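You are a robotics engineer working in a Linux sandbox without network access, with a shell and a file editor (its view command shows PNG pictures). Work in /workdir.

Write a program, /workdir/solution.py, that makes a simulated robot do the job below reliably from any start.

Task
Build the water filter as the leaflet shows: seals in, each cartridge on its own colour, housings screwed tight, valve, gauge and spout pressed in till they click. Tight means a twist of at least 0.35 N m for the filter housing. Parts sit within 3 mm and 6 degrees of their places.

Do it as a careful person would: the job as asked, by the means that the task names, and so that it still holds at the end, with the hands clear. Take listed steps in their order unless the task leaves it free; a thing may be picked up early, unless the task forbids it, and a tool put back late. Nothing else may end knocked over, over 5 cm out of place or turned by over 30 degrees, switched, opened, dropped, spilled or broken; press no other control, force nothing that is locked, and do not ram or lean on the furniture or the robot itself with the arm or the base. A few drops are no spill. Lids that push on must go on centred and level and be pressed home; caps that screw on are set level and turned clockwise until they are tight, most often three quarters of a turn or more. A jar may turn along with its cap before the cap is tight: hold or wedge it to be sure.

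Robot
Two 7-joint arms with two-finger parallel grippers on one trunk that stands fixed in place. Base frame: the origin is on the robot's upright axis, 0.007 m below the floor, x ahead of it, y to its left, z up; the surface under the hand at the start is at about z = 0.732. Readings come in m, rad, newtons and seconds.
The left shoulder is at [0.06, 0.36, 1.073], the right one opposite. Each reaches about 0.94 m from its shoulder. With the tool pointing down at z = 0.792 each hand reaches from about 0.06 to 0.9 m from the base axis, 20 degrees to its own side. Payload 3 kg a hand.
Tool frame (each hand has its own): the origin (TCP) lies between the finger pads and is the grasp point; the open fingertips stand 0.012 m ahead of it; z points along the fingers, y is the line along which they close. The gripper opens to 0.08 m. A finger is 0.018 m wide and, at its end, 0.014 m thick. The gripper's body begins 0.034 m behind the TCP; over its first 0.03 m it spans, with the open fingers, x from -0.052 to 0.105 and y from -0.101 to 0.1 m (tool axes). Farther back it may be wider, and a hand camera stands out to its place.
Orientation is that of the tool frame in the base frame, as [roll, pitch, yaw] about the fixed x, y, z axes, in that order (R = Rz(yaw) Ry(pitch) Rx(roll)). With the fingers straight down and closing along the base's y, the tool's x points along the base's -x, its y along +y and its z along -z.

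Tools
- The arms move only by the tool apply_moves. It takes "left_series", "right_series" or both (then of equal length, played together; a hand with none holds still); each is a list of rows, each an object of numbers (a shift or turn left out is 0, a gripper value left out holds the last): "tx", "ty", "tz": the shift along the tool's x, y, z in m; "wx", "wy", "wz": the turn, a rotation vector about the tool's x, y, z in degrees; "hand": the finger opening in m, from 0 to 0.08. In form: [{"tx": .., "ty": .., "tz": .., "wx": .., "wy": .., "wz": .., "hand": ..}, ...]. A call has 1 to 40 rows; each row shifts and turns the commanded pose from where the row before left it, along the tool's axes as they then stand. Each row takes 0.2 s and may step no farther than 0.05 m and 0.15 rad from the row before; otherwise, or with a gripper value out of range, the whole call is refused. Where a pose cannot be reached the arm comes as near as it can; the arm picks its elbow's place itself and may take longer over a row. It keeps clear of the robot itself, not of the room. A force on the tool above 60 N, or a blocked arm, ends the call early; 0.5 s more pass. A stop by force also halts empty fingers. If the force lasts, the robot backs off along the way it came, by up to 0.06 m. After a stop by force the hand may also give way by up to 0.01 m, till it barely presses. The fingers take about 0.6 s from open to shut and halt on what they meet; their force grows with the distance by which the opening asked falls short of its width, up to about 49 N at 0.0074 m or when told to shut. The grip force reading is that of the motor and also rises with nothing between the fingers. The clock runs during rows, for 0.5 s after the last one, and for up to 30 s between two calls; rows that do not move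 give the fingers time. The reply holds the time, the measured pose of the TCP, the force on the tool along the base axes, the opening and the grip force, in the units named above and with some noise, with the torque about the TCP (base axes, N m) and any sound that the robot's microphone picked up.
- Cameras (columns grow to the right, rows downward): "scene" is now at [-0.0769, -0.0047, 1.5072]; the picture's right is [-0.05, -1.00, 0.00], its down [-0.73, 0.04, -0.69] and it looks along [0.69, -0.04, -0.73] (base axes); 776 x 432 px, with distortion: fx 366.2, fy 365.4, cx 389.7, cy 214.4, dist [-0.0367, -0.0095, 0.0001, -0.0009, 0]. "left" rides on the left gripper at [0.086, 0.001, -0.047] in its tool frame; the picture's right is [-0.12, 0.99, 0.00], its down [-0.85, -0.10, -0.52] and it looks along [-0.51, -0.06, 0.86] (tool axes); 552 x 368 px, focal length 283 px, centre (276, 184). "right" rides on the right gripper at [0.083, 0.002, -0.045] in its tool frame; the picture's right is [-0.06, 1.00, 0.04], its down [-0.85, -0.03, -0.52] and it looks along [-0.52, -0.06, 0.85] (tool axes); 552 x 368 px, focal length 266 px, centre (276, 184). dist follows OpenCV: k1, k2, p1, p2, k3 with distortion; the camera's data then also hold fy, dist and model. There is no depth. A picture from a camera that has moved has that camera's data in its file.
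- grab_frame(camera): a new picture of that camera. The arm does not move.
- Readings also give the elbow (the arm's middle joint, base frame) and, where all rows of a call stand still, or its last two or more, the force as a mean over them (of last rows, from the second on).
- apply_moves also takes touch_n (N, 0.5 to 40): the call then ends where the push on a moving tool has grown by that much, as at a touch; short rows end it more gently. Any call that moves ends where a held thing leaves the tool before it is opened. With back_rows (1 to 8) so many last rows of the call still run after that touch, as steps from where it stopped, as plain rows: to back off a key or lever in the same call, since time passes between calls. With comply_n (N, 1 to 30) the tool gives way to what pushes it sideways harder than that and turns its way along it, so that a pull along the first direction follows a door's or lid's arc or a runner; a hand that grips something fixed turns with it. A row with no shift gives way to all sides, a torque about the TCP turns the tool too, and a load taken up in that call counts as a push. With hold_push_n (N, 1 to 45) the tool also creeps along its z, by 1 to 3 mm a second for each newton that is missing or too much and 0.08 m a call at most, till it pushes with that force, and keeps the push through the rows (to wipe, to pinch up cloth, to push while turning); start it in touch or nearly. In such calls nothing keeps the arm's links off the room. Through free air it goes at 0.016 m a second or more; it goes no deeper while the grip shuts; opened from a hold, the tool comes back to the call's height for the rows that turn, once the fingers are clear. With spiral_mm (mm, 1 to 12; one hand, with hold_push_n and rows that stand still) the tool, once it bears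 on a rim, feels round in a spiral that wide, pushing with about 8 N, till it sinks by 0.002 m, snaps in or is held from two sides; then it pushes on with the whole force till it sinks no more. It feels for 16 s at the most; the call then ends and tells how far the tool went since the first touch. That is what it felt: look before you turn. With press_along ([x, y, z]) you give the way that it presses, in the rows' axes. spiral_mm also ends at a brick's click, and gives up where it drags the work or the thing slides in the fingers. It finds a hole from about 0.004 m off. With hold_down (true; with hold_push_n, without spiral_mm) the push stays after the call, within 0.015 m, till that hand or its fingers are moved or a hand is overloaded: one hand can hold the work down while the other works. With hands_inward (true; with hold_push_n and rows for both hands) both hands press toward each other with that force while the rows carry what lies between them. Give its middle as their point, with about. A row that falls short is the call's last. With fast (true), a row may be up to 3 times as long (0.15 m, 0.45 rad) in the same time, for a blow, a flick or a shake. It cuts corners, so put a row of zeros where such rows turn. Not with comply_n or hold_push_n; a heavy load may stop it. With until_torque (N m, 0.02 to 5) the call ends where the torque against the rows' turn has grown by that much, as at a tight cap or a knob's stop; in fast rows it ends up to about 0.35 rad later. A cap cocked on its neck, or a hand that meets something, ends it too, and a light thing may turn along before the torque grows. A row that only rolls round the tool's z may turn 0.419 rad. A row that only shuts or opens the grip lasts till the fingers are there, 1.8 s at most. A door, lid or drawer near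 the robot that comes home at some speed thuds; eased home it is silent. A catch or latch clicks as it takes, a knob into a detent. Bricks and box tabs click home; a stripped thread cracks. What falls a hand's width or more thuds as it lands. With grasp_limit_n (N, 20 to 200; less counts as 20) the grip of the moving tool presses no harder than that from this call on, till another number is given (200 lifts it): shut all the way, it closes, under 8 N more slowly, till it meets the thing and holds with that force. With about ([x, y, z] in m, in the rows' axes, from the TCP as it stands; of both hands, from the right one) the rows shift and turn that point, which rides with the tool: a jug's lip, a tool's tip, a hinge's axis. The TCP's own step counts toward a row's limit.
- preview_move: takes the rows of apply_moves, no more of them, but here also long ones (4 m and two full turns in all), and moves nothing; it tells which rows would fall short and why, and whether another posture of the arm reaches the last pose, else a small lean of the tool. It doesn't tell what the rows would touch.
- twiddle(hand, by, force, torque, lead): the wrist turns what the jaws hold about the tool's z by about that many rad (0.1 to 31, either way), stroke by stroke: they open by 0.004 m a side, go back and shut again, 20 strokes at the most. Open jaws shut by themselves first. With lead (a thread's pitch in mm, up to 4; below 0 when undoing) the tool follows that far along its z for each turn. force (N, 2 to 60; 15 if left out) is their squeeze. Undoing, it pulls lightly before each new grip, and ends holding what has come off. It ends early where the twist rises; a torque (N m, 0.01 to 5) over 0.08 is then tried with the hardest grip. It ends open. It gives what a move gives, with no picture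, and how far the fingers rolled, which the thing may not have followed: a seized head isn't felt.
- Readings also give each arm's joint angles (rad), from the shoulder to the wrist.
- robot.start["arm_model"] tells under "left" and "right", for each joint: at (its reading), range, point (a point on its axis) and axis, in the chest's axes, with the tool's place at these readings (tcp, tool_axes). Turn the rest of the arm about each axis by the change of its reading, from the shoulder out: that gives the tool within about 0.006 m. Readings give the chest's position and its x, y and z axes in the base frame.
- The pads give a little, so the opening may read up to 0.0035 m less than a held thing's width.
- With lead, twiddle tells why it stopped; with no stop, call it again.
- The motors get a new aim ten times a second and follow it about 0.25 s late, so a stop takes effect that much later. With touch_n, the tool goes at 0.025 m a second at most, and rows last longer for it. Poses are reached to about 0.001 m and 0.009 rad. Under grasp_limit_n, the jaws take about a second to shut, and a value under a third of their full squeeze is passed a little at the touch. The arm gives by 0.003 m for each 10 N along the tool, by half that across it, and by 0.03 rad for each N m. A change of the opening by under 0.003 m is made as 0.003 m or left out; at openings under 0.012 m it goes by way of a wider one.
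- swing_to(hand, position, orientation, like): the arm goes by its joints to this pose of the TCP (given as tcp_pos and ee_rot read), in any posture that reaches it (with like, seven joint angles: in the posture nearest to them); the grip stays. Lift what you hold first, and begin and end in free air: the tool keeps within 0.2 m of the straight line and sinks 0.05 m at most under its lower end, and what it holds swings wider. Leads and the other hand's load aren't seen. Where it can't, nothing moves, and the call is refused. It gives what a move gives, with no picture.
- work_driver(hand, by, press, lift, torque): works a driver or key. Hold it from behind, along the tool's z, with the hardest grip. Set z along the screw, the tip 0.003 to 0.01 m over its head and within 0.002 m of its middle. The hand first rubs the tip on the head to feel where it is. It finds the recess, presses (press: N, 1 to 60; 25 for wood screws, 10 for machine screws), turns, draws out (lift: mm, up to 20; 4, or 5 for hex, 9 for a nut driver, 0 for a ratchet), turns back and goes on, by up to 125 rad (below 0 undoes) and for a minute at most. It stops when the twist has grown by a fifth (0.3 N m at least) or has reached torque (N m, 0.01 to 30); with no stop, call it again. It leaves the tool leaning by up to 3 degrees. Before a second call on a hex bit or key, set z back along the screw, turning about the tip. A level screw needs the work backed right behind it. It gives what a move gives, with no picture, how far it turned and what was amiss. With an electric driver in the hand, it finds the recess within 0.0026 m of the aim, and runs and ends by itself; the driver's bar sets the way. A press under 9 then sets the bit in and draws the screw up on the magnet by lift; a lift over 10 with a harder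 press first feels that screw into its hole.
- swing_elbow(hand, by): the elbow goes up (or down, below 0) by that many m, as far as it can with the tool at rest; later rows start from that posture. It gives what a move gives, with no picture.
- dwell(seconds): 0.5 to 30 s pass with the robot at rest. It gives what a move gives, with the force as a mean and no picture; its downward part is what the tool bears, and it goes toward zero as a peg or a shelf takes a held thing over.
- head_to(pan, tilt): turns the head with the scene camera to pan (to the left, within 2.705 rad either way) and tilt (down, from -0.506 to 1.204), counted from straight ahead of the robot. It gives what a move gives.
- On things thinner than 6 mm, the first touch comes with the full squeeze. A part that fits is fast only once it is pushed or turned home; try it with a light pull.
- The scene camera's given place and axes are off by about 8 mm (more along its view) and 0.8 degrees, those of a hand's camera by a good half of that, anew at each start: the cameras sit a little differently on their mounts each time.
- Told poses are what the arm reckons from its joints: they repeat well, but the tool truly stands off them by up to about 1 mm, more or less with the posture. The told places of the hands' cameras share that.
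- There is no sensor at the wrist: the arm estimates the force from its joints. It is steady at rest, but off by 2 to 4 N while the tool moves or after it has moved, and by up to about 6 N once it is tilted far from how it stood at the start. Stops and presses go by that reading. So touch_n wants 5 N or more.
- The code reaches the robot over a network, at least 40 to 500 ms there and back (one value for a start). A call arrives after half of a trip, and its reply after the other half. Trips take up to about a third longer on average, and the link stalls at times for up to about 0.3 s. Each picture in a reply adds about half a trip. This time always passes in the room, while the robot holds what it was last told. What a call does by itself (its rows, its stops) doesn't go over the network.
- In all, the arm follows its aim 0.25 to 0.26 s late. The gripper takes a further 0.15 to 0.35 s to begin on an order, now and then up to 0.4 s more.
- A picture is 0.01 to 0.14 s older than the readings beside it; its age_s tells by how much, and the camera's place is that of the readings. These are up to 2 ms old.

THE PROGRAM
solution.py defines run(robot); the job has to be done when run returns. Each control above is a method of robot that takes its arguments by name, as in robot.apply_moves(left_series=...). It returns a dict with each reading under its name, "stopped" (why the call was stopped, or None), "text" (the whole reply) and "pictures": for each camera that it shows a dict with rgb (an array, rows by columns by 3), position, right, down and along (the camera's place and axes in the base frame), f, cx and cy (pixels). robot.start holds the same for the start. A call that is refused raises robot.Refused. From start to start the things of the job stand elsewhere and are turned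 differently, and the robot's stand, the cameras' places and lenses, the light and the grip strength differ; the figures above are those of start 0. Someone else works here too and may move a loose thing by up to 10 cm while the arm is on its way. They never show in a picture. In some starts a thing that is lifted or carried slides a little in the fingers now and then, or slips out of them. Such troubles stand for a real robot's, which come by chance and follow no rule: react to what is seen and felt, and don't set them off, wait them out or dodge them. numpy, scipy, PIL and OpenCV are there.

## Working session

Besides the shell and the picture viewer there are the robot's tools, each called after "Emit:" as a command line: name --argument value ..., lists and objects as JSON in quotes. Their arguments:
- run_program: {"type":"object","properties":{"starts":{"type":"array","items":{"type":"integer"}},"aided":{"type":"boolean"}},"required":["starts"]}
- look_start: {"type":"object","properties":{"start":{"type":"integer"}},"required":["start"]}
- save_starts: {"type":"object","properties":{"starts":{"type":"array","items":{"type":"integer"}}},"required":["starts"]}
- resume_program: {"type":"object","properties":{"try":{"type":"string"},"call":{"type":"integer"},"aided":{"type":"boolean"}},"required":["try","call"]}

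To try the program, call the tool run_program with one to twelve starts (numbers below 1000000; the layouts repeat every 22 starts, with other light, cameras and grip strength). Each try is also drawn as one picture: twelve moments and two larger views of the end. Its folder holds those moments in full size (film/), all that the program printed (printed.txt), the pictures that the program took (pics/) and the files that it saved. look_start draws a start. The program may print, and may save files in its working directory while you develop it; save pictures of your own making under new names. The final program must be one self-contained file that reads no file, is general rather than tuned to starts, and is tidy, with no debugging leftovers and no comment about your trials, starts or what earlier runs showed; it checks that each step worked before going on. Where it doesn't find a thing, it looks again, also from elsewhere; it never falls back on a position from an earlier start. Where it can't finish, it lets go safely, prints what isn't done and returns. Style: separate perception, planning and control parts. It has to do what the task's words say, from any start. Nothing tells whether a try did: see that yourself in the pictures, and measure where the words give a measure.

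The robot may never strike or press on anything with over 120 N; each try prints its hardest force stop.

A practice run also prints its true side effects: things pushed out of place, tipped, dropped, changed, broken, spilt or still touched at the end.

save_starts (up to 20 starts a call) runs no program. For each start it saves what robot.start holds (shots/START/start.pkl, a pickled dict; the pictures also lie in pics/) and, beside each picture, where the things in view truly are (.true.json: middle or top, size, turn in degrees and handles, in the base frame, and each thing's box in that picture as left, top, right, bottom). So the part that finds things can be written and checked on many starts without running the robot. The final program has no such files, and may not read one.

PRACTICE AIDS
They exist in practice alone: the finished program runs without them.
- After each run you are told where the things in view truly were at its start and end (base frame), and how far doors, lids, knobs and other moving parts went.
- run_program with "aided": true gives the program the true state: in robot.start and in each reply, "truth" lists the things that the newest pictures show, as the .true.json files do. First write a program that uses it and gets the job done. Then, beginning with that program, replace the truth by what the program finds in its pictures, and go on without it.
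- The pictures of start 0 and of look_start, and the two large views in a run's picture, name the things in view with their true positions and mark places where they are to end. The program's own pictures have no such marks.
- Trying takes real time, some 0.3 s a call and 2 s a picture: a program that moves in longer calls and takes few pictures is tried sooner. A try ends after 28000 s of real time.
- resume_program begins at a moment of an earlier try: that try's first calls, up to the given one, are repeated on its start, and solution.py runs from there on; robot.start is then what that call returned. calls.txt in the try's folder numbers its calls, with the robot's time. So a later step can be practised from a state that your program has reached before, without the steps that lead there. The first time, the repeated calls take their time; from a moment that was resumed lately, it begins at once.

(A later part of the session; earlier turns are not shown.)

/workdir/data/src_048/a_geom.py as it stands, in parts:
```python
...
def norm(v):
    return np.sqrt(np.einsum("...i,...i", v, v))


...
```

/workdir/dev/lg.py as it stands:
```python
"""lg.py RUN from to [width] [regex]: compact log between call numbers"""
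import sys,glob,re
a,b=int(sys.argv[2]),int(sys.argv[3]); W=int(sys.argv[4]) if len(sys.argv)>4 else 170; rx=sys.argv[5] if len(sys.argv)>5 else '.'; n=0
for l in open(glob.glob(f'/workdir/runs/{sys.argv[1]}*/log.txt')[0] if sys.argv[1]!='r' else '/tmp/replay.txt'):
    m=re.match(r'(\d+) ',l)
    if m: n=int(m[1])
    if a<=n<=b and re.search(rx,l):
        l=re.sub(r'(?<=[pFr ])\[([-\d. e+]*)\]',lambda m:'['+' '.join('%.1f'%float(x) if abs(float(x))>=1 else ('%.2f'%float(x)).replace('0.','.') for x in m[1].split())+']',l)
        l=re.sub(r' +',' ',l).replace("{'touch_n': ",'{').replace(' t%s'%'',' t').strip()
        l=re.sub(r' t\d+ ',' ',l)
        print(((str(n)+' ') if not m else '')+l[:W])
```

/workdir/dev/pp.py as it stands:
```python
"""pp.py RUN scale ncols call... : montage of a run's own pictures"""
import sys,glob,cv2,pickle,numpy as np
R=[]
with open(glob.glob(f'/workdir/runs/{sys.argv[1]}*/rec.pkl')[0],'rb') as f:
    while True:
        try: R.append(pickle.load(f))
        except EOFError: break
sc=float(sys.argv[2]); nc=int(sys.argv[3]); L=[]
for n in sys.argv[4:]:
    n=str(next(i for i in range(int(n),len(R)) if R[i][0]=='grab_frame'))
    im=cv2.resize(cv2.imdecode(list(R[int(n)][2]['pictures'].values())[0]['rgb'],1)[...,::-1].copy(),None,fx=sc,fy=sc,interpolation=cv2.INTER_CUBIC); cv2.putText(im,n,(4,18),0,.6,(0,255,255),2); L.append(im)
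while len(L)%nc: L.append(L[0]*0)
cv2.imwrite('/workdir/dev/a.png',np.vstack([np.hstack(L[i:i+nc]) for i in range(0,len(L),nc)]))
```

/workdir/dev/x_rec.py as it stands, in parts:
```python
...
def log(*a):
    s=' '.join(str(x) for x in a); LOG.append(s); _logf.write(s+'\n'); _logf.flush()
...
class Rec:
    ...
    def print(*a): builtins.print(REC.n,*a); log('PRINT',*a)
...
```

Emit:
run_program --starts '[161,162,163,167,170,171,173,174]' --aided true

```text
start 161: the program ran to its end; ended at 1479 s after 727 calls; force stops 0; side effects: none; picture: runs/048_start161/film.png
truly, at the start (base frame, m): filter base middle [0.706, -0.169, 0.754], turned 78.0 degrees; red seal middle [0.571, -0.272, 0.745], turned -2.0 degrees; white sediment cartridge middle [0.459, -0.43, 0.779], turned 79.0 degrees; red seal middle [0.571, -0.187, 0.745], turned -172.0 degrees; black carbon cartridge middle [0.811, -0.204, 0.779], turned 144.0 degrees; red seal middle [0.569, -0.102, 0.745], turned -11.0 degrees; orange mineral cartridge middle [0.578, -0.355, 0.779], turned -11.0 degrees; filter housing middle [0.851, -0.067, 0.757], turned 9.0 degrees; filter housing middle [0.634, 0.302, 0.757], turned 99.0 degrees; filter housing middle [0.385, 0.172, 0.757], turned -78.0 degrees; inlet valve middle [0.74, 0.107, 0.737], turned -86.0 degrees; pressure gauge middle [0.824, 0.087, 0.742], turned -59.0 degrees; swan neck spout middle [0.499, 0.153, 0.812], turned 108.0 degrees; fittings block middle [0.575, 0.146, 0.74], turned 108.0 degrees; turmeric cup middle [0.542, -0.444, 0.746], turned 52.0 degrees; chilli cup middle [0.599, -0.495, 0.746], turned 150.0 degrees
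truly, at the end (base frame, m): filter base middle [0.703, -0.166, 0.754], turned 78.0 degrees; red seal middle [0.699, -0.078, 0.759], turned -129.0 degrees; white sediment cartridge middle [0.663, -0.246, 0.807], turned -88.0 degrees; black carbon cartridge middle [0.681, -0.162, 0.807], turned 157.0 degrees; orange mineral cartridge middle [0.699, -0.077, 0.807], turned 17.0 degrees; filter housing middle [0.681, -0.161, 0.825], turned -168.0 degrees; filter housing middle [0.699, -0.077, 0.825], turned -19.0 degrees; filter housing middle [0.663, -0.245, 0.825], turned 165.0 degrees; inlet valve middle [0.72, -0.295, 0.784], turned 77.0 degrees; pressure gauge middle [0.737, -0.217, 0.779], turned 78.0 degrees; swan neck spout middle [0.777, -0.036, 0.835], turned 77.0 degrees; leaflet middle [0.4, -0.718, 0.862], turned 95.0 degrees
727 The water filter is built.
727 real 3072 cpu 335 mem 660

start 162: the program ran to its end; ended at 1546 s after 803 calls; force stops 0; side effects: none; picture: runs/048_start162/film.png
truly, at the start (base frame, m): filter base middle [0.721, -0.171, 0.756], turned 88.0 degrees; red seal middle [0.615, -0.236, 0.747], turned -155.0 degrees; white sediment cartridge middle [0.875, -0.104, 0.781], turned -63.0 degrees; red seal middle [0.582, -0.152, 0.747], turned -7.0 degrees; black carbon cartridge middle [0.928, -0.347, 0.781], turned 39.0 degrees; red seal middle [0.557, -0.063, 0.747], turned 177.0 degrees; orange mineral cartridge middle [0.586, -0.333, 0.781], turned 5.0 degrees; filter housing middle [0.786, 0.037, 0.759], turned 97.0 degrees; filter housing middle [0.688, 0.281, 0.759], turned -58.0 degrees; filter housing middle [0.42, 0.146, 0.759], turned -94.0 degrees; inlet valve middle [0.635, 0.066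, 0.739], turned -77.0 degrees; pressure gauge middle [0.503, 0.24, 0.744], turned -105.0 degrees; swan neck spout middle [0.577, 0.154, 0.814], turned 102.0 degrees; leaflet middle [0.42, -0.178, 0.864], turned 95.0 degrees; fittings block middle [0.651, 0.138, 0.742], turned 102.0 degrees; turmeric cup middle [0.575, -0.428, 0.748], turned 14.0 degrees
truly, at the end (base frame, m): filter base middle [0.724, -0.165, 0.756], turned 85.0 degrees; red seal middle [0.71, -0.078, 0.761], turned -77.0 degrees; white sediment cartridge middle [0.696, -0.249, 0.809], turned 112.0 degrees; black carbon cartridge middle [0.702, -0.163, 0.809], turned -176.0 degrees; orange mineral cartridge middle [0.709, -0.078, 0.809], turned 30.0 degrees; filter housing middle [0.695, -0.249, 0.827], turned -172.0 degrees; filter housing middle [0.71, -0.077, 0.827], turned -38.0 degrees; filter housing middle [0.702, -0.163, 0.827], turned 103.0 degrees; inlet valve middle [0.758, -0.291, 0.786], turned 85.0 degrees; pressure gauge middle [0.764, -0.212, 0.781], turned 86.0 degrees; swan neck spout middle [0.78, -0.027, 0.837], turned 86.0 degrees; leaflet middle [0.425, -0.701, 0.864], turned 89.0 degrees
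592 gauge: the gauge slipped out of the fingers
803 The water filter is built.
803 real 2893 cpu 350 mem 668

start 163: the program ran to its end; ended at 1467 s after 750 calls; force stops 0; side effects: none; picture: runs/048_start163/film.png
truly, at the start (base frame, m): filter base middle [0.715, -0.171, 0.757], turned 97.0 degrees; red seal middle [0.571, -0.238, 0.748], turned -23.0 degrees; white sediment cartridge middle [0.861, -0.27, 0.782], turned 172.0 degrees; red seal middle [0.584, -0.15, 0.748], turned -170.0 degrees; black carbon cartridge middle [0.781, -0.403, 0.782], turned 16.0 degrees; red seal middle [0.585, -0.065, 0.748], turned 6.0 degrees; orange mineral cartridge middle [0.571, -0.345, 0.782], turned 117.0 degrees; filter housing middle [0.812, 0.122, 0.76], turned 159.0 degrees; filter housing middle [0.573, 0.03, 0.76], turned 124.0 degrees; filter housing middle [0.682, 0.316, 0.76], turned -131.0 degrees; inlet valve middle [0.423, 0.136, 0.739], turned 19.0 degrees; pressure gauge middle [0.669, 0.057, 0.744], turned 101.0 degrees; swan neck spout middle [0.493, 0.165, 0.814], turned 93.0 degrees; fittings block middle [0.564, 0.137, 0.743], turned 93.0 degrees; leaflet middle [0.389, -0.16, 0.864], turned 90.0 degrees; seal rest middle [0.58, -0.154, 0.739], turned 85.0 degrees
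truly, at the end (base frame, m): filter base middle [0.778, -0.211, 0.757], turned -36.0 degrees; white sediment cartridge middle [0.721, -0.142, 0.81], turned -159.0 degrees; black carbon cartridge middle [0.79, -0.194, 0.81], turned -85.0 degrees; orange mineral cartridge middle [0.86, -0.244, 0.81], turned 6.0 degrees; filter housing middle [0.86, -0.244, 0.828], turned -137.0 degrees; filter housing middle [0.721, -0.143, 0.828], turned 19.0 degrees; filter housing middle [0.791, -0.193, 0.828], turned -119.0 degrees; inlet valve middle [0.653, -0.175, 0.786], turned -37.0 degrees; pressure gauge middle [0.717, -0.221, 0.782], turned -36.0 degrees; swan neck spout middle [0.867, -0.331, 0.838], turned -36.0 degrees; leaflet middle [0.389, -0.722, 0.864], turned 93.0 degrees
750 The water filter is built.
750 real 3140 cpu 406 mem 660

start 167: the program ran to its end; ended at 2492 s after 1199 calls; force stops 0; side effects: none; picture: runs/048_start167/film.png
truly, at the start (base frame, m): filter base middle [0.788, -0.051, 0.758], turned 121.0 degrees; red seal middle [0.702, -0.176, 0.749], turned 32.0 degrees; white sediment cartridge middle [0.92, 0.098, 0.783], turned 178.0 degrees; red seal middle [0.658, -0.099, 0.749], turned -119.0 degrees; black carbon cartridge middle [0.944, -0.162, 0.783], turned -109.0 degrees; red seal middle [0.624, -0.02, 0.749], turned -168.0 degrees; orange mineral cartridge middle [0.737, -0.262, 0.783], turned 31.0 degrees; filter housing middle [0.895, 0.183, 0.762], turned 78.0 degrees; filter housing middle [0.695, 0.107, 0.762], turned 120.0 degrees; filter housing middle [0.581, 0.076, 0.797], turned 16.0 degrees; inlet valve middle [0.651, 0.321, 0.741], turned -144.0 degrees; pressure gauge middle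 [0.752, 0.275, 0.746], turned 163.0 degrees; swan neck spout middle [0.571, 0.248, 0.816], turned 94.0 degrees; leaflet middle [0.541, -0.246, 0.866], turned 106.0 degrees; seal rest middle [0.66, -0.098, 0.74], turned 117.0 degrees; fittings block middle [0.643, 0.222, 0.744], turned 94.0 degrees
truly, at the end (base frame, m): filter base middle [0.797, 0.137, 0.758], turned 8.0 degrees; white sediment cartridge middle [0.709, 0.147, 0.811], turned 60.0 degrees; black carbon cartridge middle [0.794, 0.159, 0.811], turned -128.0 degrees; orange mineral cartridge middle [0.879, 0.17, 0.811], turned -48.0 degrees; filter housing middle [0.879, 0.171, 0.829], turned -144.0 degrees; filter housing middle [0.794, 0.159, 0.829], turned 81.0 degrees; filter housing middle [0.709, 0.147, 0.829], turned 163.0 degrees; inlet valve middle [0.682, 0.077, 0.788], turned 7.0 degrees; pressure gauge middle [0.761, 0.088, 0.783], turned 8.0 degrees; swan neck spout middle [0.945, 0.113, 0.84], turned 8.0 degrees
173 white cartridge: the white cartridge has slid too far in the fingers
426 housing at the orange spigot: no housing can be seen
904 spout: the base is not where it was
946 spout: the base is not where it was
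988 spout: the base is not where it was
1029 spout: the base is not where it was
1071 spout: the base is not where it was
1113 spout: the base is not where it was
1155 spout: the base is not where it was
1197 spout: the base is not where it was
1197 Stopped: the spout could not be fitted.
1199 Not done: spout.
1199 real 4745 cpu 1111 mem 664

start 170: the program ran to its end; ended at 1957 s after 743 calls; force stops 0; side effects: none; picture: runs/048_start170/film.png
truly, at the start (base frame, m): filter base middle [0.785, -0.292, 0.743], turned 3.0 degrees; red seal middle [0.606, -0.341, 0.734], turned 6.0 degrees; white sediment cartridge middle [0.803, -0.423, 0.768], turned -172.0 degrees; red seal middle [0.581, -0.268, 0.734], turned -129.0 degrees; black carbon cartridge middle [0.518, -0.341, 0.768], turned -94.0 degrees; red seal middle [0.553, -0.184, 0.734], turned 37.0 degrees; orange mineral cartridge middle [0.666, -0.406, 0.768], turned -137.0 degrees; filter housing middle [0.844, 0.034, 0.746], turned -136.0 degrees; filter housing middle [0.693, -0.025, 0.746], turned 40.0 degrees; filter housing middle [0.313, 0.122, 0.746], turned 171.0 degrees; inlet valve middle [0.74, 0.215, 0.725], turned -115.0 degrees; pressure gauge middle [0.697, -0.151, 0.735], turned 16.0 degrees; swan neck spout middle [0.514, 0.112, 0.8], turned 108.0 degrees; fittings block middle [0.591, 0.104, 0.729], turned 108.0 degrees; leaflet middle [0.353, -0.193, 0.85], turned 92.0 degrees; turmeric cup middle [0.557, -0.471, 0.735], turned 81.0 degrees
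truly, at the end (base frame, m): filter base middle [0.794, -0.227, 0.743], turned 85.0 degrees; white sediment cartridge middle [0.765, -0.311, 0.796], turned -156.0 degrees; black carbon cartridge middle [0.772, -0.225, 0.796], turned -83.0 degrees; orange mineral cartridge middle [0.779, -0.139, 0.796], turned -109.0 degrees; filter housing middle [0.844, 0.034, 0.746], turned -136.0 degrees; filter housing middle [0.693, -0.025, 0.746], turned 40.0 degrees; filter housing middle [0.313, 0.122, 0.746], turned 171.0 degrees; inlet valve middle [0.74, 0.215, 0.725], turned -115.0 degrees; pressure gauge middle [0.697, -0.151, 0.735], turned 16.0 degrees; swan neck spout middle [0.514, 0.112, 0.8], turned 108.0 degrees; leaflet middle [0.371, -0.743, 0.85], turned 92.0 degrees
59 seal at the black spigot: the fingers met something on their way to the base
283 housing at the black spigot: the housing is not where it was
346 housing at the black spigot: the housing is not where it was
413 housing at the black spigot: the housing is not where it was
478 housing at the black spigot: the housing is not where it was
545 housing at the black spigot: the housing is not where it was
611 housing at the black spigot: the housing is not where it was
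674 housing at the black spigot: the housing is not where it was
740 housing at the black spigot: the housing is not where it was
740 Stopped: the housing at the black spigot could not be fitted.
743 Not done: housing at the black spigot, housing at the white spigot, housing at the orange spigot, valve, gauge, spout.
743 real 3226 cpu 749 mem 666

start 171: the program ran to its end; ended at 1815 s after 865 calls; force stops 0; side effects: none; picture: runs/048_start171/film.png
truly, at the start (base frame, m): filter base middle [0.681, 0.189, 0.752], turned -84.0 degrees; red seal middle [0.786, 0.301, 0.743], turned 29.0 degrees; white sediment cartridge middle [0.825, 0.477, 0.777], turned 7.0 degrees; red seal middle [0.795, 0.223, 0.743], turned 166.0 degrees; black carbon cartridge middle [0.437, 0.286, 0.777], turned -145.0 degrees; red seal middle [0.798, 0.135, 0.743], turned -9.0 degrees; orange mineral cartridge middle [0.616, 0.382, 0.777], turned 32.0 degrees; filter housing middle [0.626, -0.044, 0.755], turned 58.0 degrees; filter housing middle [0.493, 0.114, 0.755], turned 157.0 degrees; filter housing middle [0.503, -0.059, 0.755], turned 18.0 degrees; inlet valve middle [0.863, -0.229, 0.735], turned 60.0 degrees; pressure gauge middle [0.789, -0.002, 0.74], turned -56.0 degrees; swan neck spout middle [0.905, -0.093, 0.81], turned -69.0 degrees; cardamom cup middle [0.564, 0.46, 0.744], turned 24.0 degrees; mustard seed cup middle [0.532, 0.549, 0.744], turned -90.0 degrees; dried ginger cup middle [0.406, 0.589, 0.744], turned 93.0 degrees
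truly, at the end (base frame, m): filter base middle [0.678, 0.187, 0.752], turned -85.0 degrees; red seal middle [0.7, 0.189, 0.757], turned -28.0 degrees; white sediment cartridge middle [0.693, 0.274, 0.805], turned -13.0 degrees; red seal middle [0.709, 0.103, 0.757], turned 113.0 degrees; black carbon cartridge middle [0.7, 0.188, 0.805], turned 34.0 degrees; red seal middle [0.694, 0.275, 0.757], turned -119.0 degrees; orange mineral cartridge middle [0.708, 0.103, 0.805], turned -9.0 degrees; filter housing middle [0.707, 0.103, 0.823], turned -126.0 degrees; filter housing middle [0.7, 0.189, 0.823], turned -28.0 degrees; filter housing middle [0.693, 0.275, 0.823], turned 149.0 degrees; inlet valve middle [0.624, 0.305, 0.781], turned -86.0 degrees; pressure gauge middle [0.631, 0.226, 0.777], turned -85.0 degrees; swan neck spout middle [0.647, 0.041, 0.833], turned -85.0 degrees
209 housing at the black spigot: the housing slipped out of the fingers
430 housing at the orange spigot: the housing slipped out of the fingers
664 gauge: the gauge slipped out of the fingers
865 The water filter is built.
865 real 3501 cpu 515 mem 655

start 173: the program ran to its end; ended at 1704 s after 852 calls; force stops 0; side effects: none; picture: runs/048_start173/film.png
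truly, at the start (base frame, m): filter base middle [0.758, -0.08, 0.744], turned 118.0 degrees; red seal middle [0.617, -0.175, 0.735], turned 22.0 degrees; white sediment cartridge middle [0.764, -0.267, 0.769], turned 164.0 degrees; red seal middle [0.602, -0.101, 0.735], turned 7.0 degrees; black carbon cartridge middle [0.878, 0.036, 0.769], turned 151.0 degrees; red seal middle [0.583, -0.01, 0.735], turned -153.0 degrees; orange mineral cartridge middle [0.68, -0.3, 0.769], turned -179.0 degrees; filter housing middle [0.688, 0.13, 0.747], turned 107.0 degrees; filter housing middle [0.927, 0.124, 0.747], turned -92.0 degrees; filter housing middle [0.527, 0.352, 0.747], turned 106.0 degrees; inlet valve middle [0.861, 0.224, 0.727], turned -121.0 degrees; pressure gauge middle [0.57, 0.107, 0.732], turned 18.0 degrees; swan neck spout middle [0.547, 0.245, 0.802], turned 95.0 degrees; leaflet middle [0.465, -0.153, 0.852], turned 99.0 degrees; fittings block middle [0.62, 0.22, 0.73], turned 95.0 degrees; turmeric cup middle [0.686, -0.423, 0.736], turned 88.0 degrees
truly, at the end (base frame, m): filter base middle [0.744, 0.023, 0.744], turned -28.0 degrees; white sediment cartridge middle [0.679, 0.083, 0.797], turned 21.0 degrees; red seal middle [0.679, 0.083, 0.749], turned 119.0 degrees; black carbon cartridge middle [0.755, 0.042, 0.797], turned -17.0 degrees; red seal middle [0.755, 0.042, 0.749], turned -180.0 degrees; orange mineral cartridge middle [0.831, 0.002, 0.797], turned 58.0 degrees; filter housing middle [0.83, 0.002, 0.815], turned -110.0 degrees; filter housing middle [0.754, 0.042, 0.815], turned 176.0 degrees; filter housing middle [0.679, 0.083, 0.815], turned -85.0 degrees; inlet valve middle [0.615, 0.042, 0.774], turned -27.0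 degrees; pressure gauge middle [0.685, 0.005, 0.769], turned -28.0 degrees; swan neck spout middle [0.849, -0.084, 0.825], turned -29.0 degrees; kitchen towel middle [0.334, -0.802, 0.855], its own corners [[0.261, -0.908, 0.855], [0.435, -0.877, 0.855], [0.405, -0.702, 0.855], [0.231, -0.733, 0.855]], 100% lying open
852 The water filter is built.
852 real 3840 cpu 733 mem 664

start 174: the program ran to its end; ended at 1518 s after 770 calls; force stops 0; side effects: none; picture: runs/048_start174/film.png
truly, at the start (base frame, m): filter base middle [0.878, -0.162, 0.749], turned -77.0 degrees; red seal middle [0.545, -0.316, 0.74], turned 177.0 degrees; white sediment cartridge middle [0.521, -0.41, 0.774], turned 55.0 degrees; red seal middle [0.54, -0.234, 0.74], turned 15.0 degrees; black carbon cartridge middle [0.637, -0.295, 0.774], turned -179.0 degrees; red seal middle [0.529, -0.151, 0.74], turned -167.0 degrees; orange mineral cartridge middle [0.702, -0.17, 0.774], turned 78.0 degrees; filter housing middle [0.753, 0.065, 0.752], turned 174.0 degrees; filter housing middle [0.632, -0.068, 0.752], turned 39.0 degrees; filter housing middle [0.383, 0.087, 0.752], turned -117.0 degrees; inlet valve middle [0.485, -0.038, 0.732], turned -55.0 degrees; pressure gauge middle [0.674, 0.193, 0.737], turned -111.0 degrees; swan neck spout middle [0.497, 0.077, 0.807], turned 110.0 degrees; leaflet middle [0.344, -0.228, 0.857], turned 95.0 degrees; fittings block middle [0.574, 0.072, 0.735], turned 110.0 degrees; seal rest middle [0.537, -0.232, 0.731], turned 94.0 degrees
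truly, at the end (base frame, m): filter base middle [0.786, -0.279, 0.749], turned -100.0 degrees; white sediment cartridge middle [0.823, -0.198, 0.802], turned 93.0 degrees; black carbon cartridge middle [0.808, -0.282, 0.802], turned 176.0 degrees; orange mineral cartridge middle [0.792, -0.367, 0.802], turned 63.0 degrees; filter housing middle [0.792, -0.367, 0.82], turned 12.0 degrees; filter housing middle [0.824, -0.198, 0.82], turned 46.0 degrees; filter housing middle [0.808, -0.283, 0.82], turned 98.0 degrees; inlet valve middle [0.765, -0.15, 0.779], turned -101.0 degrees; pressure gauge middle [0.751, -0.228, 0.774], turned -101.0 degrees; swan neck spout middle [0.716, -0.411, 0.83], turned -102.0 degrees
770 The water filter is built.
770 real 3006 cpu 331 mem 664
```

```bash
cd /workdir; python dev/lg.py 048_start167 885 947 170 | grep -v " swing \|found" | cut -c1-170 | grep -v "pic" | tail -22; echo; python dev/lg.py 048_start170 44 62 170 | grep -v " pic \|found"| tail -9;  python dev/lg.py 048_start170 272 347 170 | grep -v " pic \| swing \|found [^h]" | cut -c1-170; python dev/pp.py 048_start167 0.9 3 901 904 943 946; cp dev/a.png dev/b.png; python dev/pp.py 048_start170 0.9 3 283 346 413
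```

```text
888 refresh base moved [-.52 .73 .00] 0.1deg sup 0.72 like 0.77 TE [-.18 -.82 .13] yaw 8.0 tilt 0
888 load slid [-.05 .24 -.70] r[-.18 -.25 -.15] in base [115.7 -43.3 49.8] r[.35 -.18 -.04] sup [.20 .48 .30 .66 .75 .00] d [.50 .37 .14] TE [-.12 .21 -.42] yaw 8.0 tilt 
889 l rows2 {12.0} p[915.9 108.9 922.4] F[2.5 .40 -.50] T[-0.21 0.18 0. ] w8.2
893 refresh base moved [.08 .26 .00] 0.2deg sup 0.71 like 0.76 TE [-.36 -.84 .13] yaw 8.0 tilt 0
893 load slid [-.04 -.12 .27] r[.06 .03 .10] in base [115.5 -44.6 48.4] r[-.11 -.07 -.15] sup [.50 .21 .30 .75 .63 .00] d [.37 .50 .14] TE [-.43 -.07 .00] yaw 8.0 tilt 0 
894 l rows11 {8.0} p[915.4 109.2 907.9] F[1.8 -1.7 -.60] T[0.02 0.26 0.11] w8.2
895 l grip 17 p[915.4 109.2 908.0] F[1.7 -1.8 -.30] T[0.04 0.25 0.1 ] w17.2
896 l rows2 p[871.0 103.2 948.9] F[.30 -2.2 1.0] T[0.01 0.15 0.1 ] w17.2
900 refresh base moved [-.61 -.45 .00] 0.1deg sup 0.70 like 0.88 TE [.13 -.14 .13] yaw 8.0 tilt 0
900 refresh spout moved [-.80 -.21 -.00] 0.5deg sup 0.33 like 0.54 [115.0 -44.1 29.9] r[.01 -.18 .29] TE [.89 -.25 -1.6] yaw 8.0 tilt 0
900 stroke -0.01 of -0.01 left tilt 45 w9 cost 2.2
901 l grip 17 p[869.2 109.8 979.0] F[.10 -1.9 -.80] T[0.15 0.09 0.1 ] w17.2
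904 refresh base moved [.00 .00 .00] 0.0deg sup 0.00 like 0.95 TE [.13 -.14 .13] yaw 8.0 tilt 0
904 PRINT spout: the base is not where it was
936 in_seat 0.16 [114.5 -43.8 29.8] r[-.38 .92 -1.6] TE [.19 -.06 -.95] yaw 8.0 tilt 0
936 ===== spout
939 refresh base moved [.83 .63 .00] 0.2deg sup 0.67 like 0.74 TE [-.46 -.63 .13] yaw 8.0 tilt 0
939 refresh spout moved [.74 1.2 .00] 1.2deg sup 0.27 like 0.58 [115.5 -44.2 29.8] r[.08 -.45 -.67] TE [.08 -.48 -1.6] yaw 8.0 tilt 0
939 stroke 0.03 of 0.03 left tilt 45 w9 cost 2.7
940 l grip 17 p[300.1 499.8 1173.5] F[-.40 -1.0 .70] T[ 0. 0.05 -0.05] w17.2
946 refresh base moved [.00 .00 .00] 0.0deg sup 0.00 like 0.95 TE [-.46 -.63 .13] yaw 8.0 tilt 0
946 PRINT spout: the base is not where it was

55 r grip 80 p[784.0 -119.8 789.9] F[.70 .90 -1.2] T[-0.11 -0.07 -0.02] w79.5
56 r swing p[784.4 -271.4 821.4] F[.70 1.3 -.40] T[-0.13 0.07 0.05] w79.5 q[ 0.11 0.87 0.02 1.4 -0.01 0.87 -1.23]
57 refresh base moved [-.24 .42 .00] 0.1deg sup 0.70 like 0.67 TE [.03 .36 1.6] yaw 3.0 tilt 0
58 r rows5 {8.0} p[783.8 -270.5 771.5] F[.40 1.5 .90] T[-0.16 0.06 0.2 ] w79.5 ["stopped in row 4 (right hand): F changed by as much as was asked; the commanded pose now 
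59 r rows6 {8.0} p[783.8 -270.5 771.6] F[.70 1.2 1.2] T[-0.12 0.03 0.15] w79.5 ["stopped in row 4 (right hand): F changed by as much as was asked; the commanded pose now 
59 PRINT seal at the black spigot: the fingers met something on their way to the base
60 r grip 80 p[783.8 -270.5 771.6] F[.70 1.3 .50] T[-0.1 -0.03 0.13] w79.5
61 r rows2 p[783.5 -270.1 830.1] F[1.4 .80 -1.5] T[-0.01 0.07 0.05] w79.5
62 r swing p[786.2 -297.5 952.0] F[.00 1.7 -2.0] T[-0.19 -0.02 0.02] w79.5 q[ 0.13 0.78 0.06 1.21 -0.37 1.3 -1.24]
272 r rows24 {8.0} p[778.5 -139.8 831.8] F[-.20 .50 1.1] T[-0.01 0.01 0.23] w38.2 ["stopped in row 23 (right hand): F changed by as much as was asked; the commanded pose 
273 r rows6 {8.0} p[778.6 -140.0 831.7] F[-.50 .30 .50] T[ 0.02 -0.18 0.1 ] w38.2 ["stopped in row 5 (right hand): F changed by as much as was asked; the commanded pose n
274 r grip 47 p[778.5 -140.0 831.7] F[-.30 .40 .40] T[ 0.05 -0.19 0.11] w47.2
275 r rows2 p[778.0 -140.5 891.5] F[.60 .60 -.90] T[ 0. -0.04 0.03] w47.2
278 refresh base moved [.25 .09 .00] 0.1deg sup 0.69 like 0.80 TE [.58 .12 1.6] yaw 85.0 tilt 0
278 refresh orange cartridge moved [.43 .28 .90] 0.1deg sup 0.75 like 0.97 [86.2 21.7 28.9] r[.01 .02 -15.2] TE [.42 .44 -.09] yaw -109.0 tilt 0
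278 ===== housing at the black spigot
278 pick ['right tilt 90 w58 cost 3.6', None]
279 r grip 80 p[775.6 -153.6 931.9] F[.90 .20 1.0] T[-0.05 -0.05 0.05] w80.0
283 refresh housing moved [2.2 -.36 .00] 1.6deg sup 0.27 like 0.30 TE [-1.2 -.81 .10] yaw 40.0 tilt 90
283 PRINT housing at the black spigot: the housing is not where it was
319 found housing 0.31 [696.8 -28.9 745.9]
319 found housing 0.31 [696.8 -28.9 745.9]
319 found housing 0.30 [840.5 37.0 745.9]
319 found housing 0.30 [840.5 37.0 745.9]
319 found housing 0.28 [313.8 128.0 745.9]
319 found housing 0.28 [313.8 128.0 745.9]
319 found housing 0.05 [320.6 165.0 774.8]
319 in_seat 0.00 [-3.4 18.6 29.9] r[-10.3 3.4 -2.4] TE [-70.5 199.2 -64.0] yaw 40.0 tilt 90
325 found housing 0.30 [696.2 -28.6 745.9]
325 found housing 0.30 [696.2 -28.6 745.9]
325 relocate housing moved [-.64 .28 .00] 0.4deg TE [.94 -1.2 .10] yaw 40.0 tilt 90
333 found housing 0.39 [840.4 36.9 745.9]
333 found housing 0.12 [830.8 25.8 745.9]
333 found housing 0.06 [818.9 52.3 774.8]
333 relocate housing moved [-.11 -.15 .00] 0.3deg TE [-.80 1.7 .10] yaw -136.0 tilt 90
342 found housing 0.35 [313.6 127.0 745.9]
342 found housing 0.11 [286.6 139.2 745.9]
342 found housing 0.06 [318.7 160.5 774.8]
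342 relocate housing moved [-.20 -1.0 .00] 0.8deg TE [.33 1.3 .10] yaw 171.0 tilt 90
342 ===== housing at the black spigot
342 pick ['right tilt 90 w58 cost 3.7', None]
343 r grip 80 p[300.0 -499.5 1157.2] F[.70 1.6 -.10] T[-0.15 -0.03 0.1 ] w80.0
346 refresh housing moved [2.1 -.37 .00] 2.0deg sup 0.27 like 0.28 TE [-1.3 -.98 .10] yaw 40.0 tilt 90
346 PRINT housing at the black spigot: the housing is not where it was
```

View /workdir/dev/b.png

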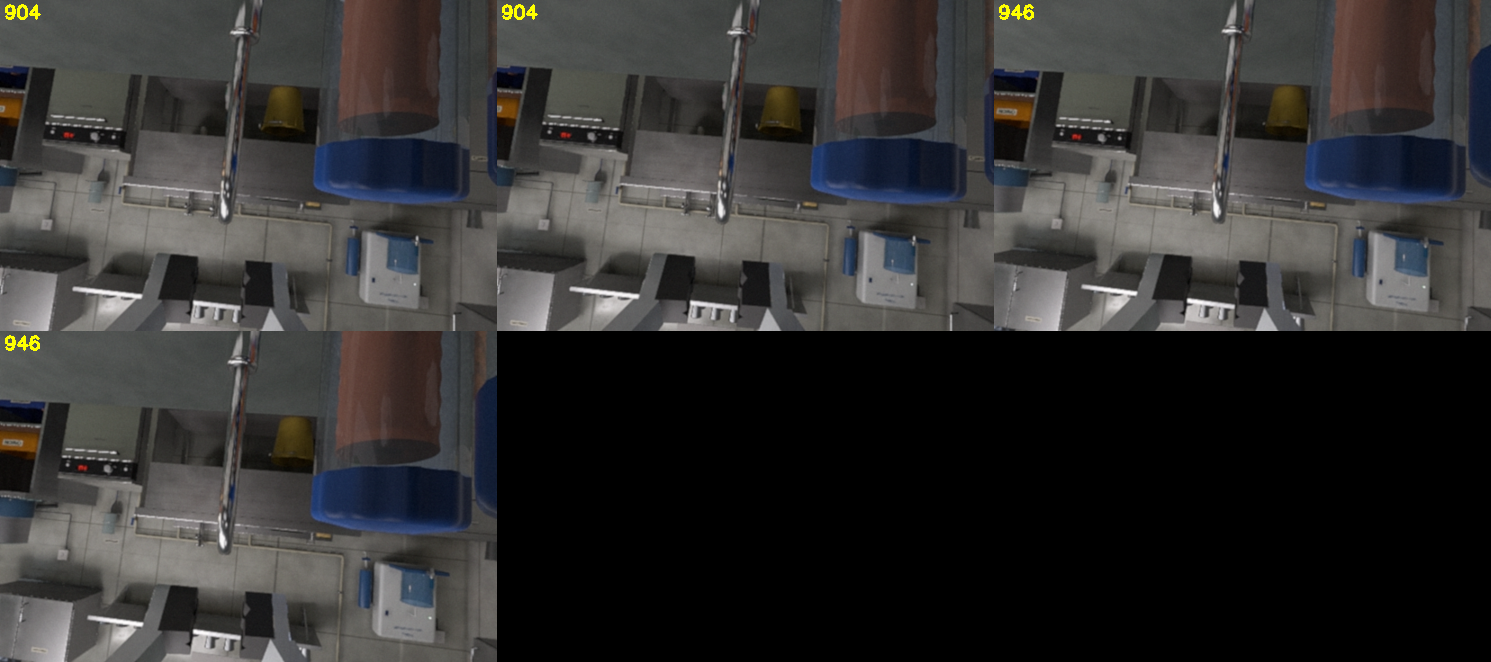

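View /workdir/dev/a.png

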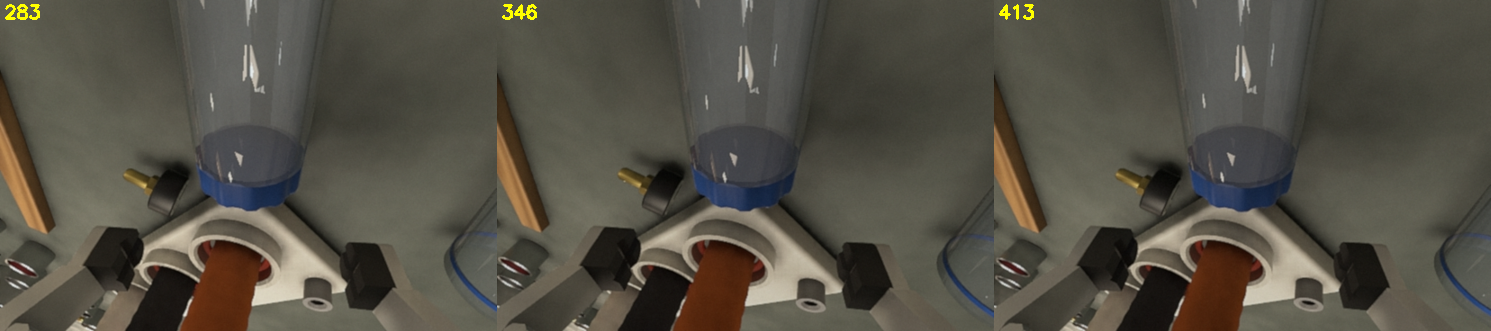

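```bash
cd /workdir && cat > dev/t16.py <<'E'
import glob,re,sys,numpy as np
from collections import defaultdict
D=defaultdict(list)
for f in sorted(glob.glob('runs/0[345]*/log.txt')):
    if f<'runs/038': continue
    for l in open(f):
        l=re.sub(r'\s+\]',']',re.sub(r'\[\s+','[',re.sub(r'\s+',' ',l)))
        m=re.search(r'refresh (.*) moved .*? (\S+)deg sup (\S+) like (\S+) (.*)TE \[(.*?)\]',l)
        if m:
            e=np.linalg.norm([float(x) for x in m.group(6).split()]); s,k=float(m.group(3)),float(m.group(4))
            D[(m.group(1).split()[-1],'seated' if m.group(5) else 'loose','ok' if e<7 else 'off')].append((round(s*k,2),s,f[6:8]+'/'+f[14:-8]))
for k in sorted(D):
    v=sorted(D[k]); print(k,len(v),sorted(set(v))[:7] if k[2]=='ok' else v[-7:])
E
python dev/t16.py; python dev/lg.py 048_start167 150 175 200 | grep -v " pic \| swing "|cut -c1-200; python dev/lg.py 048_start167 173 470 150 'PRINT|=====|found housing|relocate'
```

```text
('base', 'loose', 'off') 10 [(0.02, 0.12, '39/19'), (0.02, 0.12, '39/19'), (0.02, 0.12, '39/19'), (0.02, 0.12, '39/19'), (0.02, 0.13, '39/19'), (0.33, 0.46, '39/20'), (0.34, 0.45, '39/20')]
('base', 'loose', 'ok') 4053 [(0.0, 0.0, '41/3'), (0.0, 0.0, '48/167'), (0.08, 0.32, '48/174'), (0.09, 0.33, '48/174'), (0.09, 0.39, '48/174'), (0.1, 0.38, '48/174'), (0.1, 0.39, '48/174')]
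('cartridge', 'loose', 'off') 1 [(0.08, 0.14, '42/79')]
('cartridge', 'loose', 'ok') 174 [(0.04, 0.56, '38/13'), (0.04, 0.57, '38/13'), (0.04, 0.58, '38/13'), (0.05, 0.57, '38/13'), (0.05, 0.58, '38/13'), (0.12, 0.63, '43/101'), (0.13, 0.54, '44/123')]
('cartridge', 'seated', 'ok') 158 [(0.23, 0.6, '38/31'), (0.26, 0.58, '44/101'), (0.27, 0.59, '43/101'), (0.3, 0.52, '39/14'), (0.35, 0.58, '44/123'), (0.39, 0.57, '48/174'), (0.4, 0.45, '43/107')]
('gauge', 'loose', 'ok') 81 [(0.06, 0.36, '43/106'), (0.07, 0.34, '44/123'), (0.09, 0.38, '44/91'), (0.09, 0.59, '46/113'), (0.1, 0.68, '48/174'), (0.11, 0.54, '44/101'), (0.21, 0.37, '39/20')]
('gauge', 'seated', 'ok') 198 [(0.39, 0.61, '47/142'), (0.4, 0.62, '40/4'), (0.41, 0.53, '46/120'), (0.42, 0.63, '40/4'), (0.42, 0.67, '46/120'), (0.43, 0.62, '40/4'), (0.43, 0.65, '40/4')]
('housing', 'loose', 'off') 6 [(0.0, 0.08, '43/92'), (0.0, 0.1, '43/105'), (0.01, 0.09, '44/123'), (0.01, 0.15, '39/11'), (0.05, 0.2, '44/95'), (0.1, 0.16, '44/96')]
('housing', 'loose', 'ok') 189 [(0.07, 0.27, '48/170'), (0.08, 0.27, '48/170'), (0.1, 0.4, '48/167'), (0.14, 0.41, '44/123'), (0.15, 0.49, '48/162'), (0.16, 0.4, '48/167'), (0.17, 0.27, '48/167')]
('housing', 'seated', 'ok') 147 [(0.39, 0.42, '47/146'), (0.4, 0.44, '48/171'), (0.42, 0.45, '43/107'), (0.42, 0.46, '48/167'), (0.43, 0.46, '44/91'), (0.43, 0.46, '44/96'), (0.43, 0.46, '47/137')]
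('seal', 'loose', 'ok') 167 [(0.43, 0.51, '44/88'), (0.45, 0.49, '47/137'), (0.46, 0.51, '44/96'), (0.48, 0.53, '47/142'), (0.48, 0.58, '43/107'), (0.5, 0.58, '43/107'), (0.51, 0.59, '44/88')]
('seal', 'seated', 'ok') 162 [(0.24, 0.48, '42/79'), (0.25, 0.47, '42/79'), (0.49, 0.65, '48/167'), (0.5, 0.6, '47/146'), (0.5, 0.62, '39/12'), (0.53, 0.71, '44/101'), (0.53, 0.72, '43/101')]
('spout', 'loose', 'off') 1 [(0.03, 0.14, '41/4')]
('spout', 'loose', 'ok') 72 [(0.08, 0.17, '46/120'), (0.08, 0.18, '47/146'), (0.08, 0.21, '47/147'), (0.09, 0.22, '44/91'), (0.09, 0.22, '47/137'), (0.1, 0.2, '43/108'), (0.12, 0.2, '39/17')]
('spout', 'seated', 'off') 6 [(0.01, 0.1, '39/12'), (0.01, 0.13, '39/12'), (0.02, 0.12, '39/12'), (0.02, 0.13, '39/12'), (0.02, 0.14, '38/6'), (0.37, 0.58, '38/10')]
('spout', 'seated', 'ok') 120 [(0.12, 0.25, '48/167'), (0.14, 0.27, '48/167'), (0.15, 0.28, '48/167'), (0.16, 0.27, '48/167'), (0.16, 0.28, '48/167'), (0.17, 0.28, '48/167'), (0.17, 0.33, '46/120')]
('valve', 'loose', 'off') 5 [(0.0, 0.04, '42/81'), (0.0, 0.05, '46/114'), (0.0, 0.12, '44/104'), (0.01, 0.04, '46/110'), (0.01, 0.06, '47/137')]
('valve', 'loose', 'ok') 164 [(0.34, 0.54, '46/116'), (0.35, 0.53, '48/174'), (0.37, 0.49, '47/147'), (0.37, 0.54, '38/6'), (0.38, 0.52, '44/96'), (0.39, 0.58, '47/138'), (0.4, 0.5, '44/88')]
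('valve', 'seated', 'ok') 193 [(0.22, 0.35, '42/83'), (0.22, 0.36, '42/83'), (0.22, 0.36, '46/110'), (0.23, 0.37, '42/83'), (0.24, 0.38, '42/83'), (0.25, 0.39, '42/83'), (0.26, 0.4, '42/83')]
150 refresh base moved [.32 .20 .00] 0.2deg sup 0.71 like 0.66 TE [-.05 -.95 .13] yaw 121.0 tilt 0
150 load slid [-.45 -.18 1.0] r[.17 .50 -.15] in base [.67 21.7 134.7] r[-.16 .36 -15.2] sup [.82 .68 .71 .59] d [.20 .13] TE [-.23 -.28 -.33] yaw -14.0 tilt 0 | base 2 -0.86 0.13] yaw 121.0 tilt 0
151 r rows3 {12.0} p[775.0 -70.0 880.4] F[.80 1.7 -.80] T[-0.12 0.11 -0.16] w39.3
153 refresh base moved [-.31 .00 .00] 0.1deg sup 0.70 like 0.67 TE [-.00 -.87 .13] yaw 121.0 tilt 0
153 load slid [.53 .01 .25] r[-.02 -.10 .05] in base [-.34 21.3 54.4] r[-.14 .25 -15.1] sup [.69 .63 .68 .63] d [.24 .13] TE [-.79 -.24 -.02] yaw -14.0 tilt 0 | base 1 -0.51 0.13] yaw 121.0 tilt 0
154 r rows23 {8.0} p[775.4 -70.1 853.8] F[.20 .20 -1.1] T[ 0.18 -0.07 -0.21] w39.3 ["stopped in row 23 (right hand): F changed by as much as was asked; the commanded pose now lies on the row's line, a
155 r rows5 {8.0} p[775.4 -70.4 853.8] F[.00 -.30 .00] T[ 0.17 -0.08 -0.2 ] w39.3 ["stopped in row 5 (right hand): F changed by as much as was asked; the commanded pose now lies on the row's line, as 
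156 r grip 47 p[775.4 -70.4 853.7] F[.20 .20 -.60] T[ 0.18 -0.08 -0.2 ] w47.3
157 r rows2 p[786.2 -108.6 897.9] F[.10 .50 -1.6] T[-0.09 -0.13 -0.14] w47.3
160 refresh base moved [-.00 -.10 .00] 0.0deg sup 0.65 like 0.79 TE [.01 -.40 .13] yaw 121.0 tilt 0
160 refresh black cartridge moved [.71 -.63 .34] 0.2deg sup 0.70 like 0.97 [-.75 21.5 28.3] r[-.22 -.11 -15.0] TE [.06 .61 -.96] yaw -14.0 tilt 0
160 ===== white cartridge
160 pick ['left tilt 42 w39 cost 3.7', None]
161 l grip 57 p[819.3 49.8 889.0] F[-.50 .20 -.20] T[-0.32 0.03 0.02] w56.9
164 refresh white cartridge moved [-.64 1.1 .00] 0.0deg sup 0.58 like 0.33 TE [1.1 -.50 -.62] yaw 178.0 tilt 0
165 l rows5 {8.0} p[909.8 101.8 825.4] F[.00 -1.9 .90] T[0.03 0.14 0.06] w56.9
166 l grip 0 p[909.9 101.9 825.5] F[.10 -1.8 .80] T[0.05 0.13 0.04] w39.3
167 l rows5 p[910.4 101.6 895.4] F[.30 -1.0 -2.4] T[-0.2 0. 0.02] w39.3
173 refresh base moved [-.38 -.34 .00] 0.0deg sup 0.65 like 0.83 TE [.39 -.06 .13] yaw 121.0 tilt 0
173 load slid [-5.9 .09 -1.8] r[.15 1.7 -.23] in base [-86.6 21.0 140.4] r[1.9 1.1 -150.0] sup [.45 .27 .65 .00] d [.27 .12] TE [.63 -.03 -7.0] yaw 173.0 tilt 2 | base -0.11 0.13] yaw 121.0 tilt 0
173 PRINT white cartridge: the white cartridge has slid too far in the fingers
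174 l rows1 p[809.0 -129.7 971.5] F[.70 -1.0 -1.7] T[-0.16 0.07 -0.05] w39.1
173 PRINT white cartridge: the white cartridge has slid too far in the fingers
221 found housing 0.33 [581.8 75.8 804.0]
221 found housing 0.32 [581.8 75.8 804.0]
221 found housing 0.25 [699.8 109.3 762.3]
221 found housing 0.25 [699.8 109.3 762.3]
221 found housing 0.02 [987.9 194.4 791.2]
221 found housing 0.09 [911.4 197.1 762.3]
221 found housing 0.02 [987.9 194.4 791.2]
221 ===== white cartridge
245 ===== orange cartridge
268 ===== housing at the black spigot
356 ===== housing at the white spigot
426 ===== housing at the orange spigot
426 PRINT housing at the orange spigot: no housing can be seen
467 found housing 0.26 [899.4 182.3 762.3]
467 found housing 0.02 [979.4 186.8 791.2]
```

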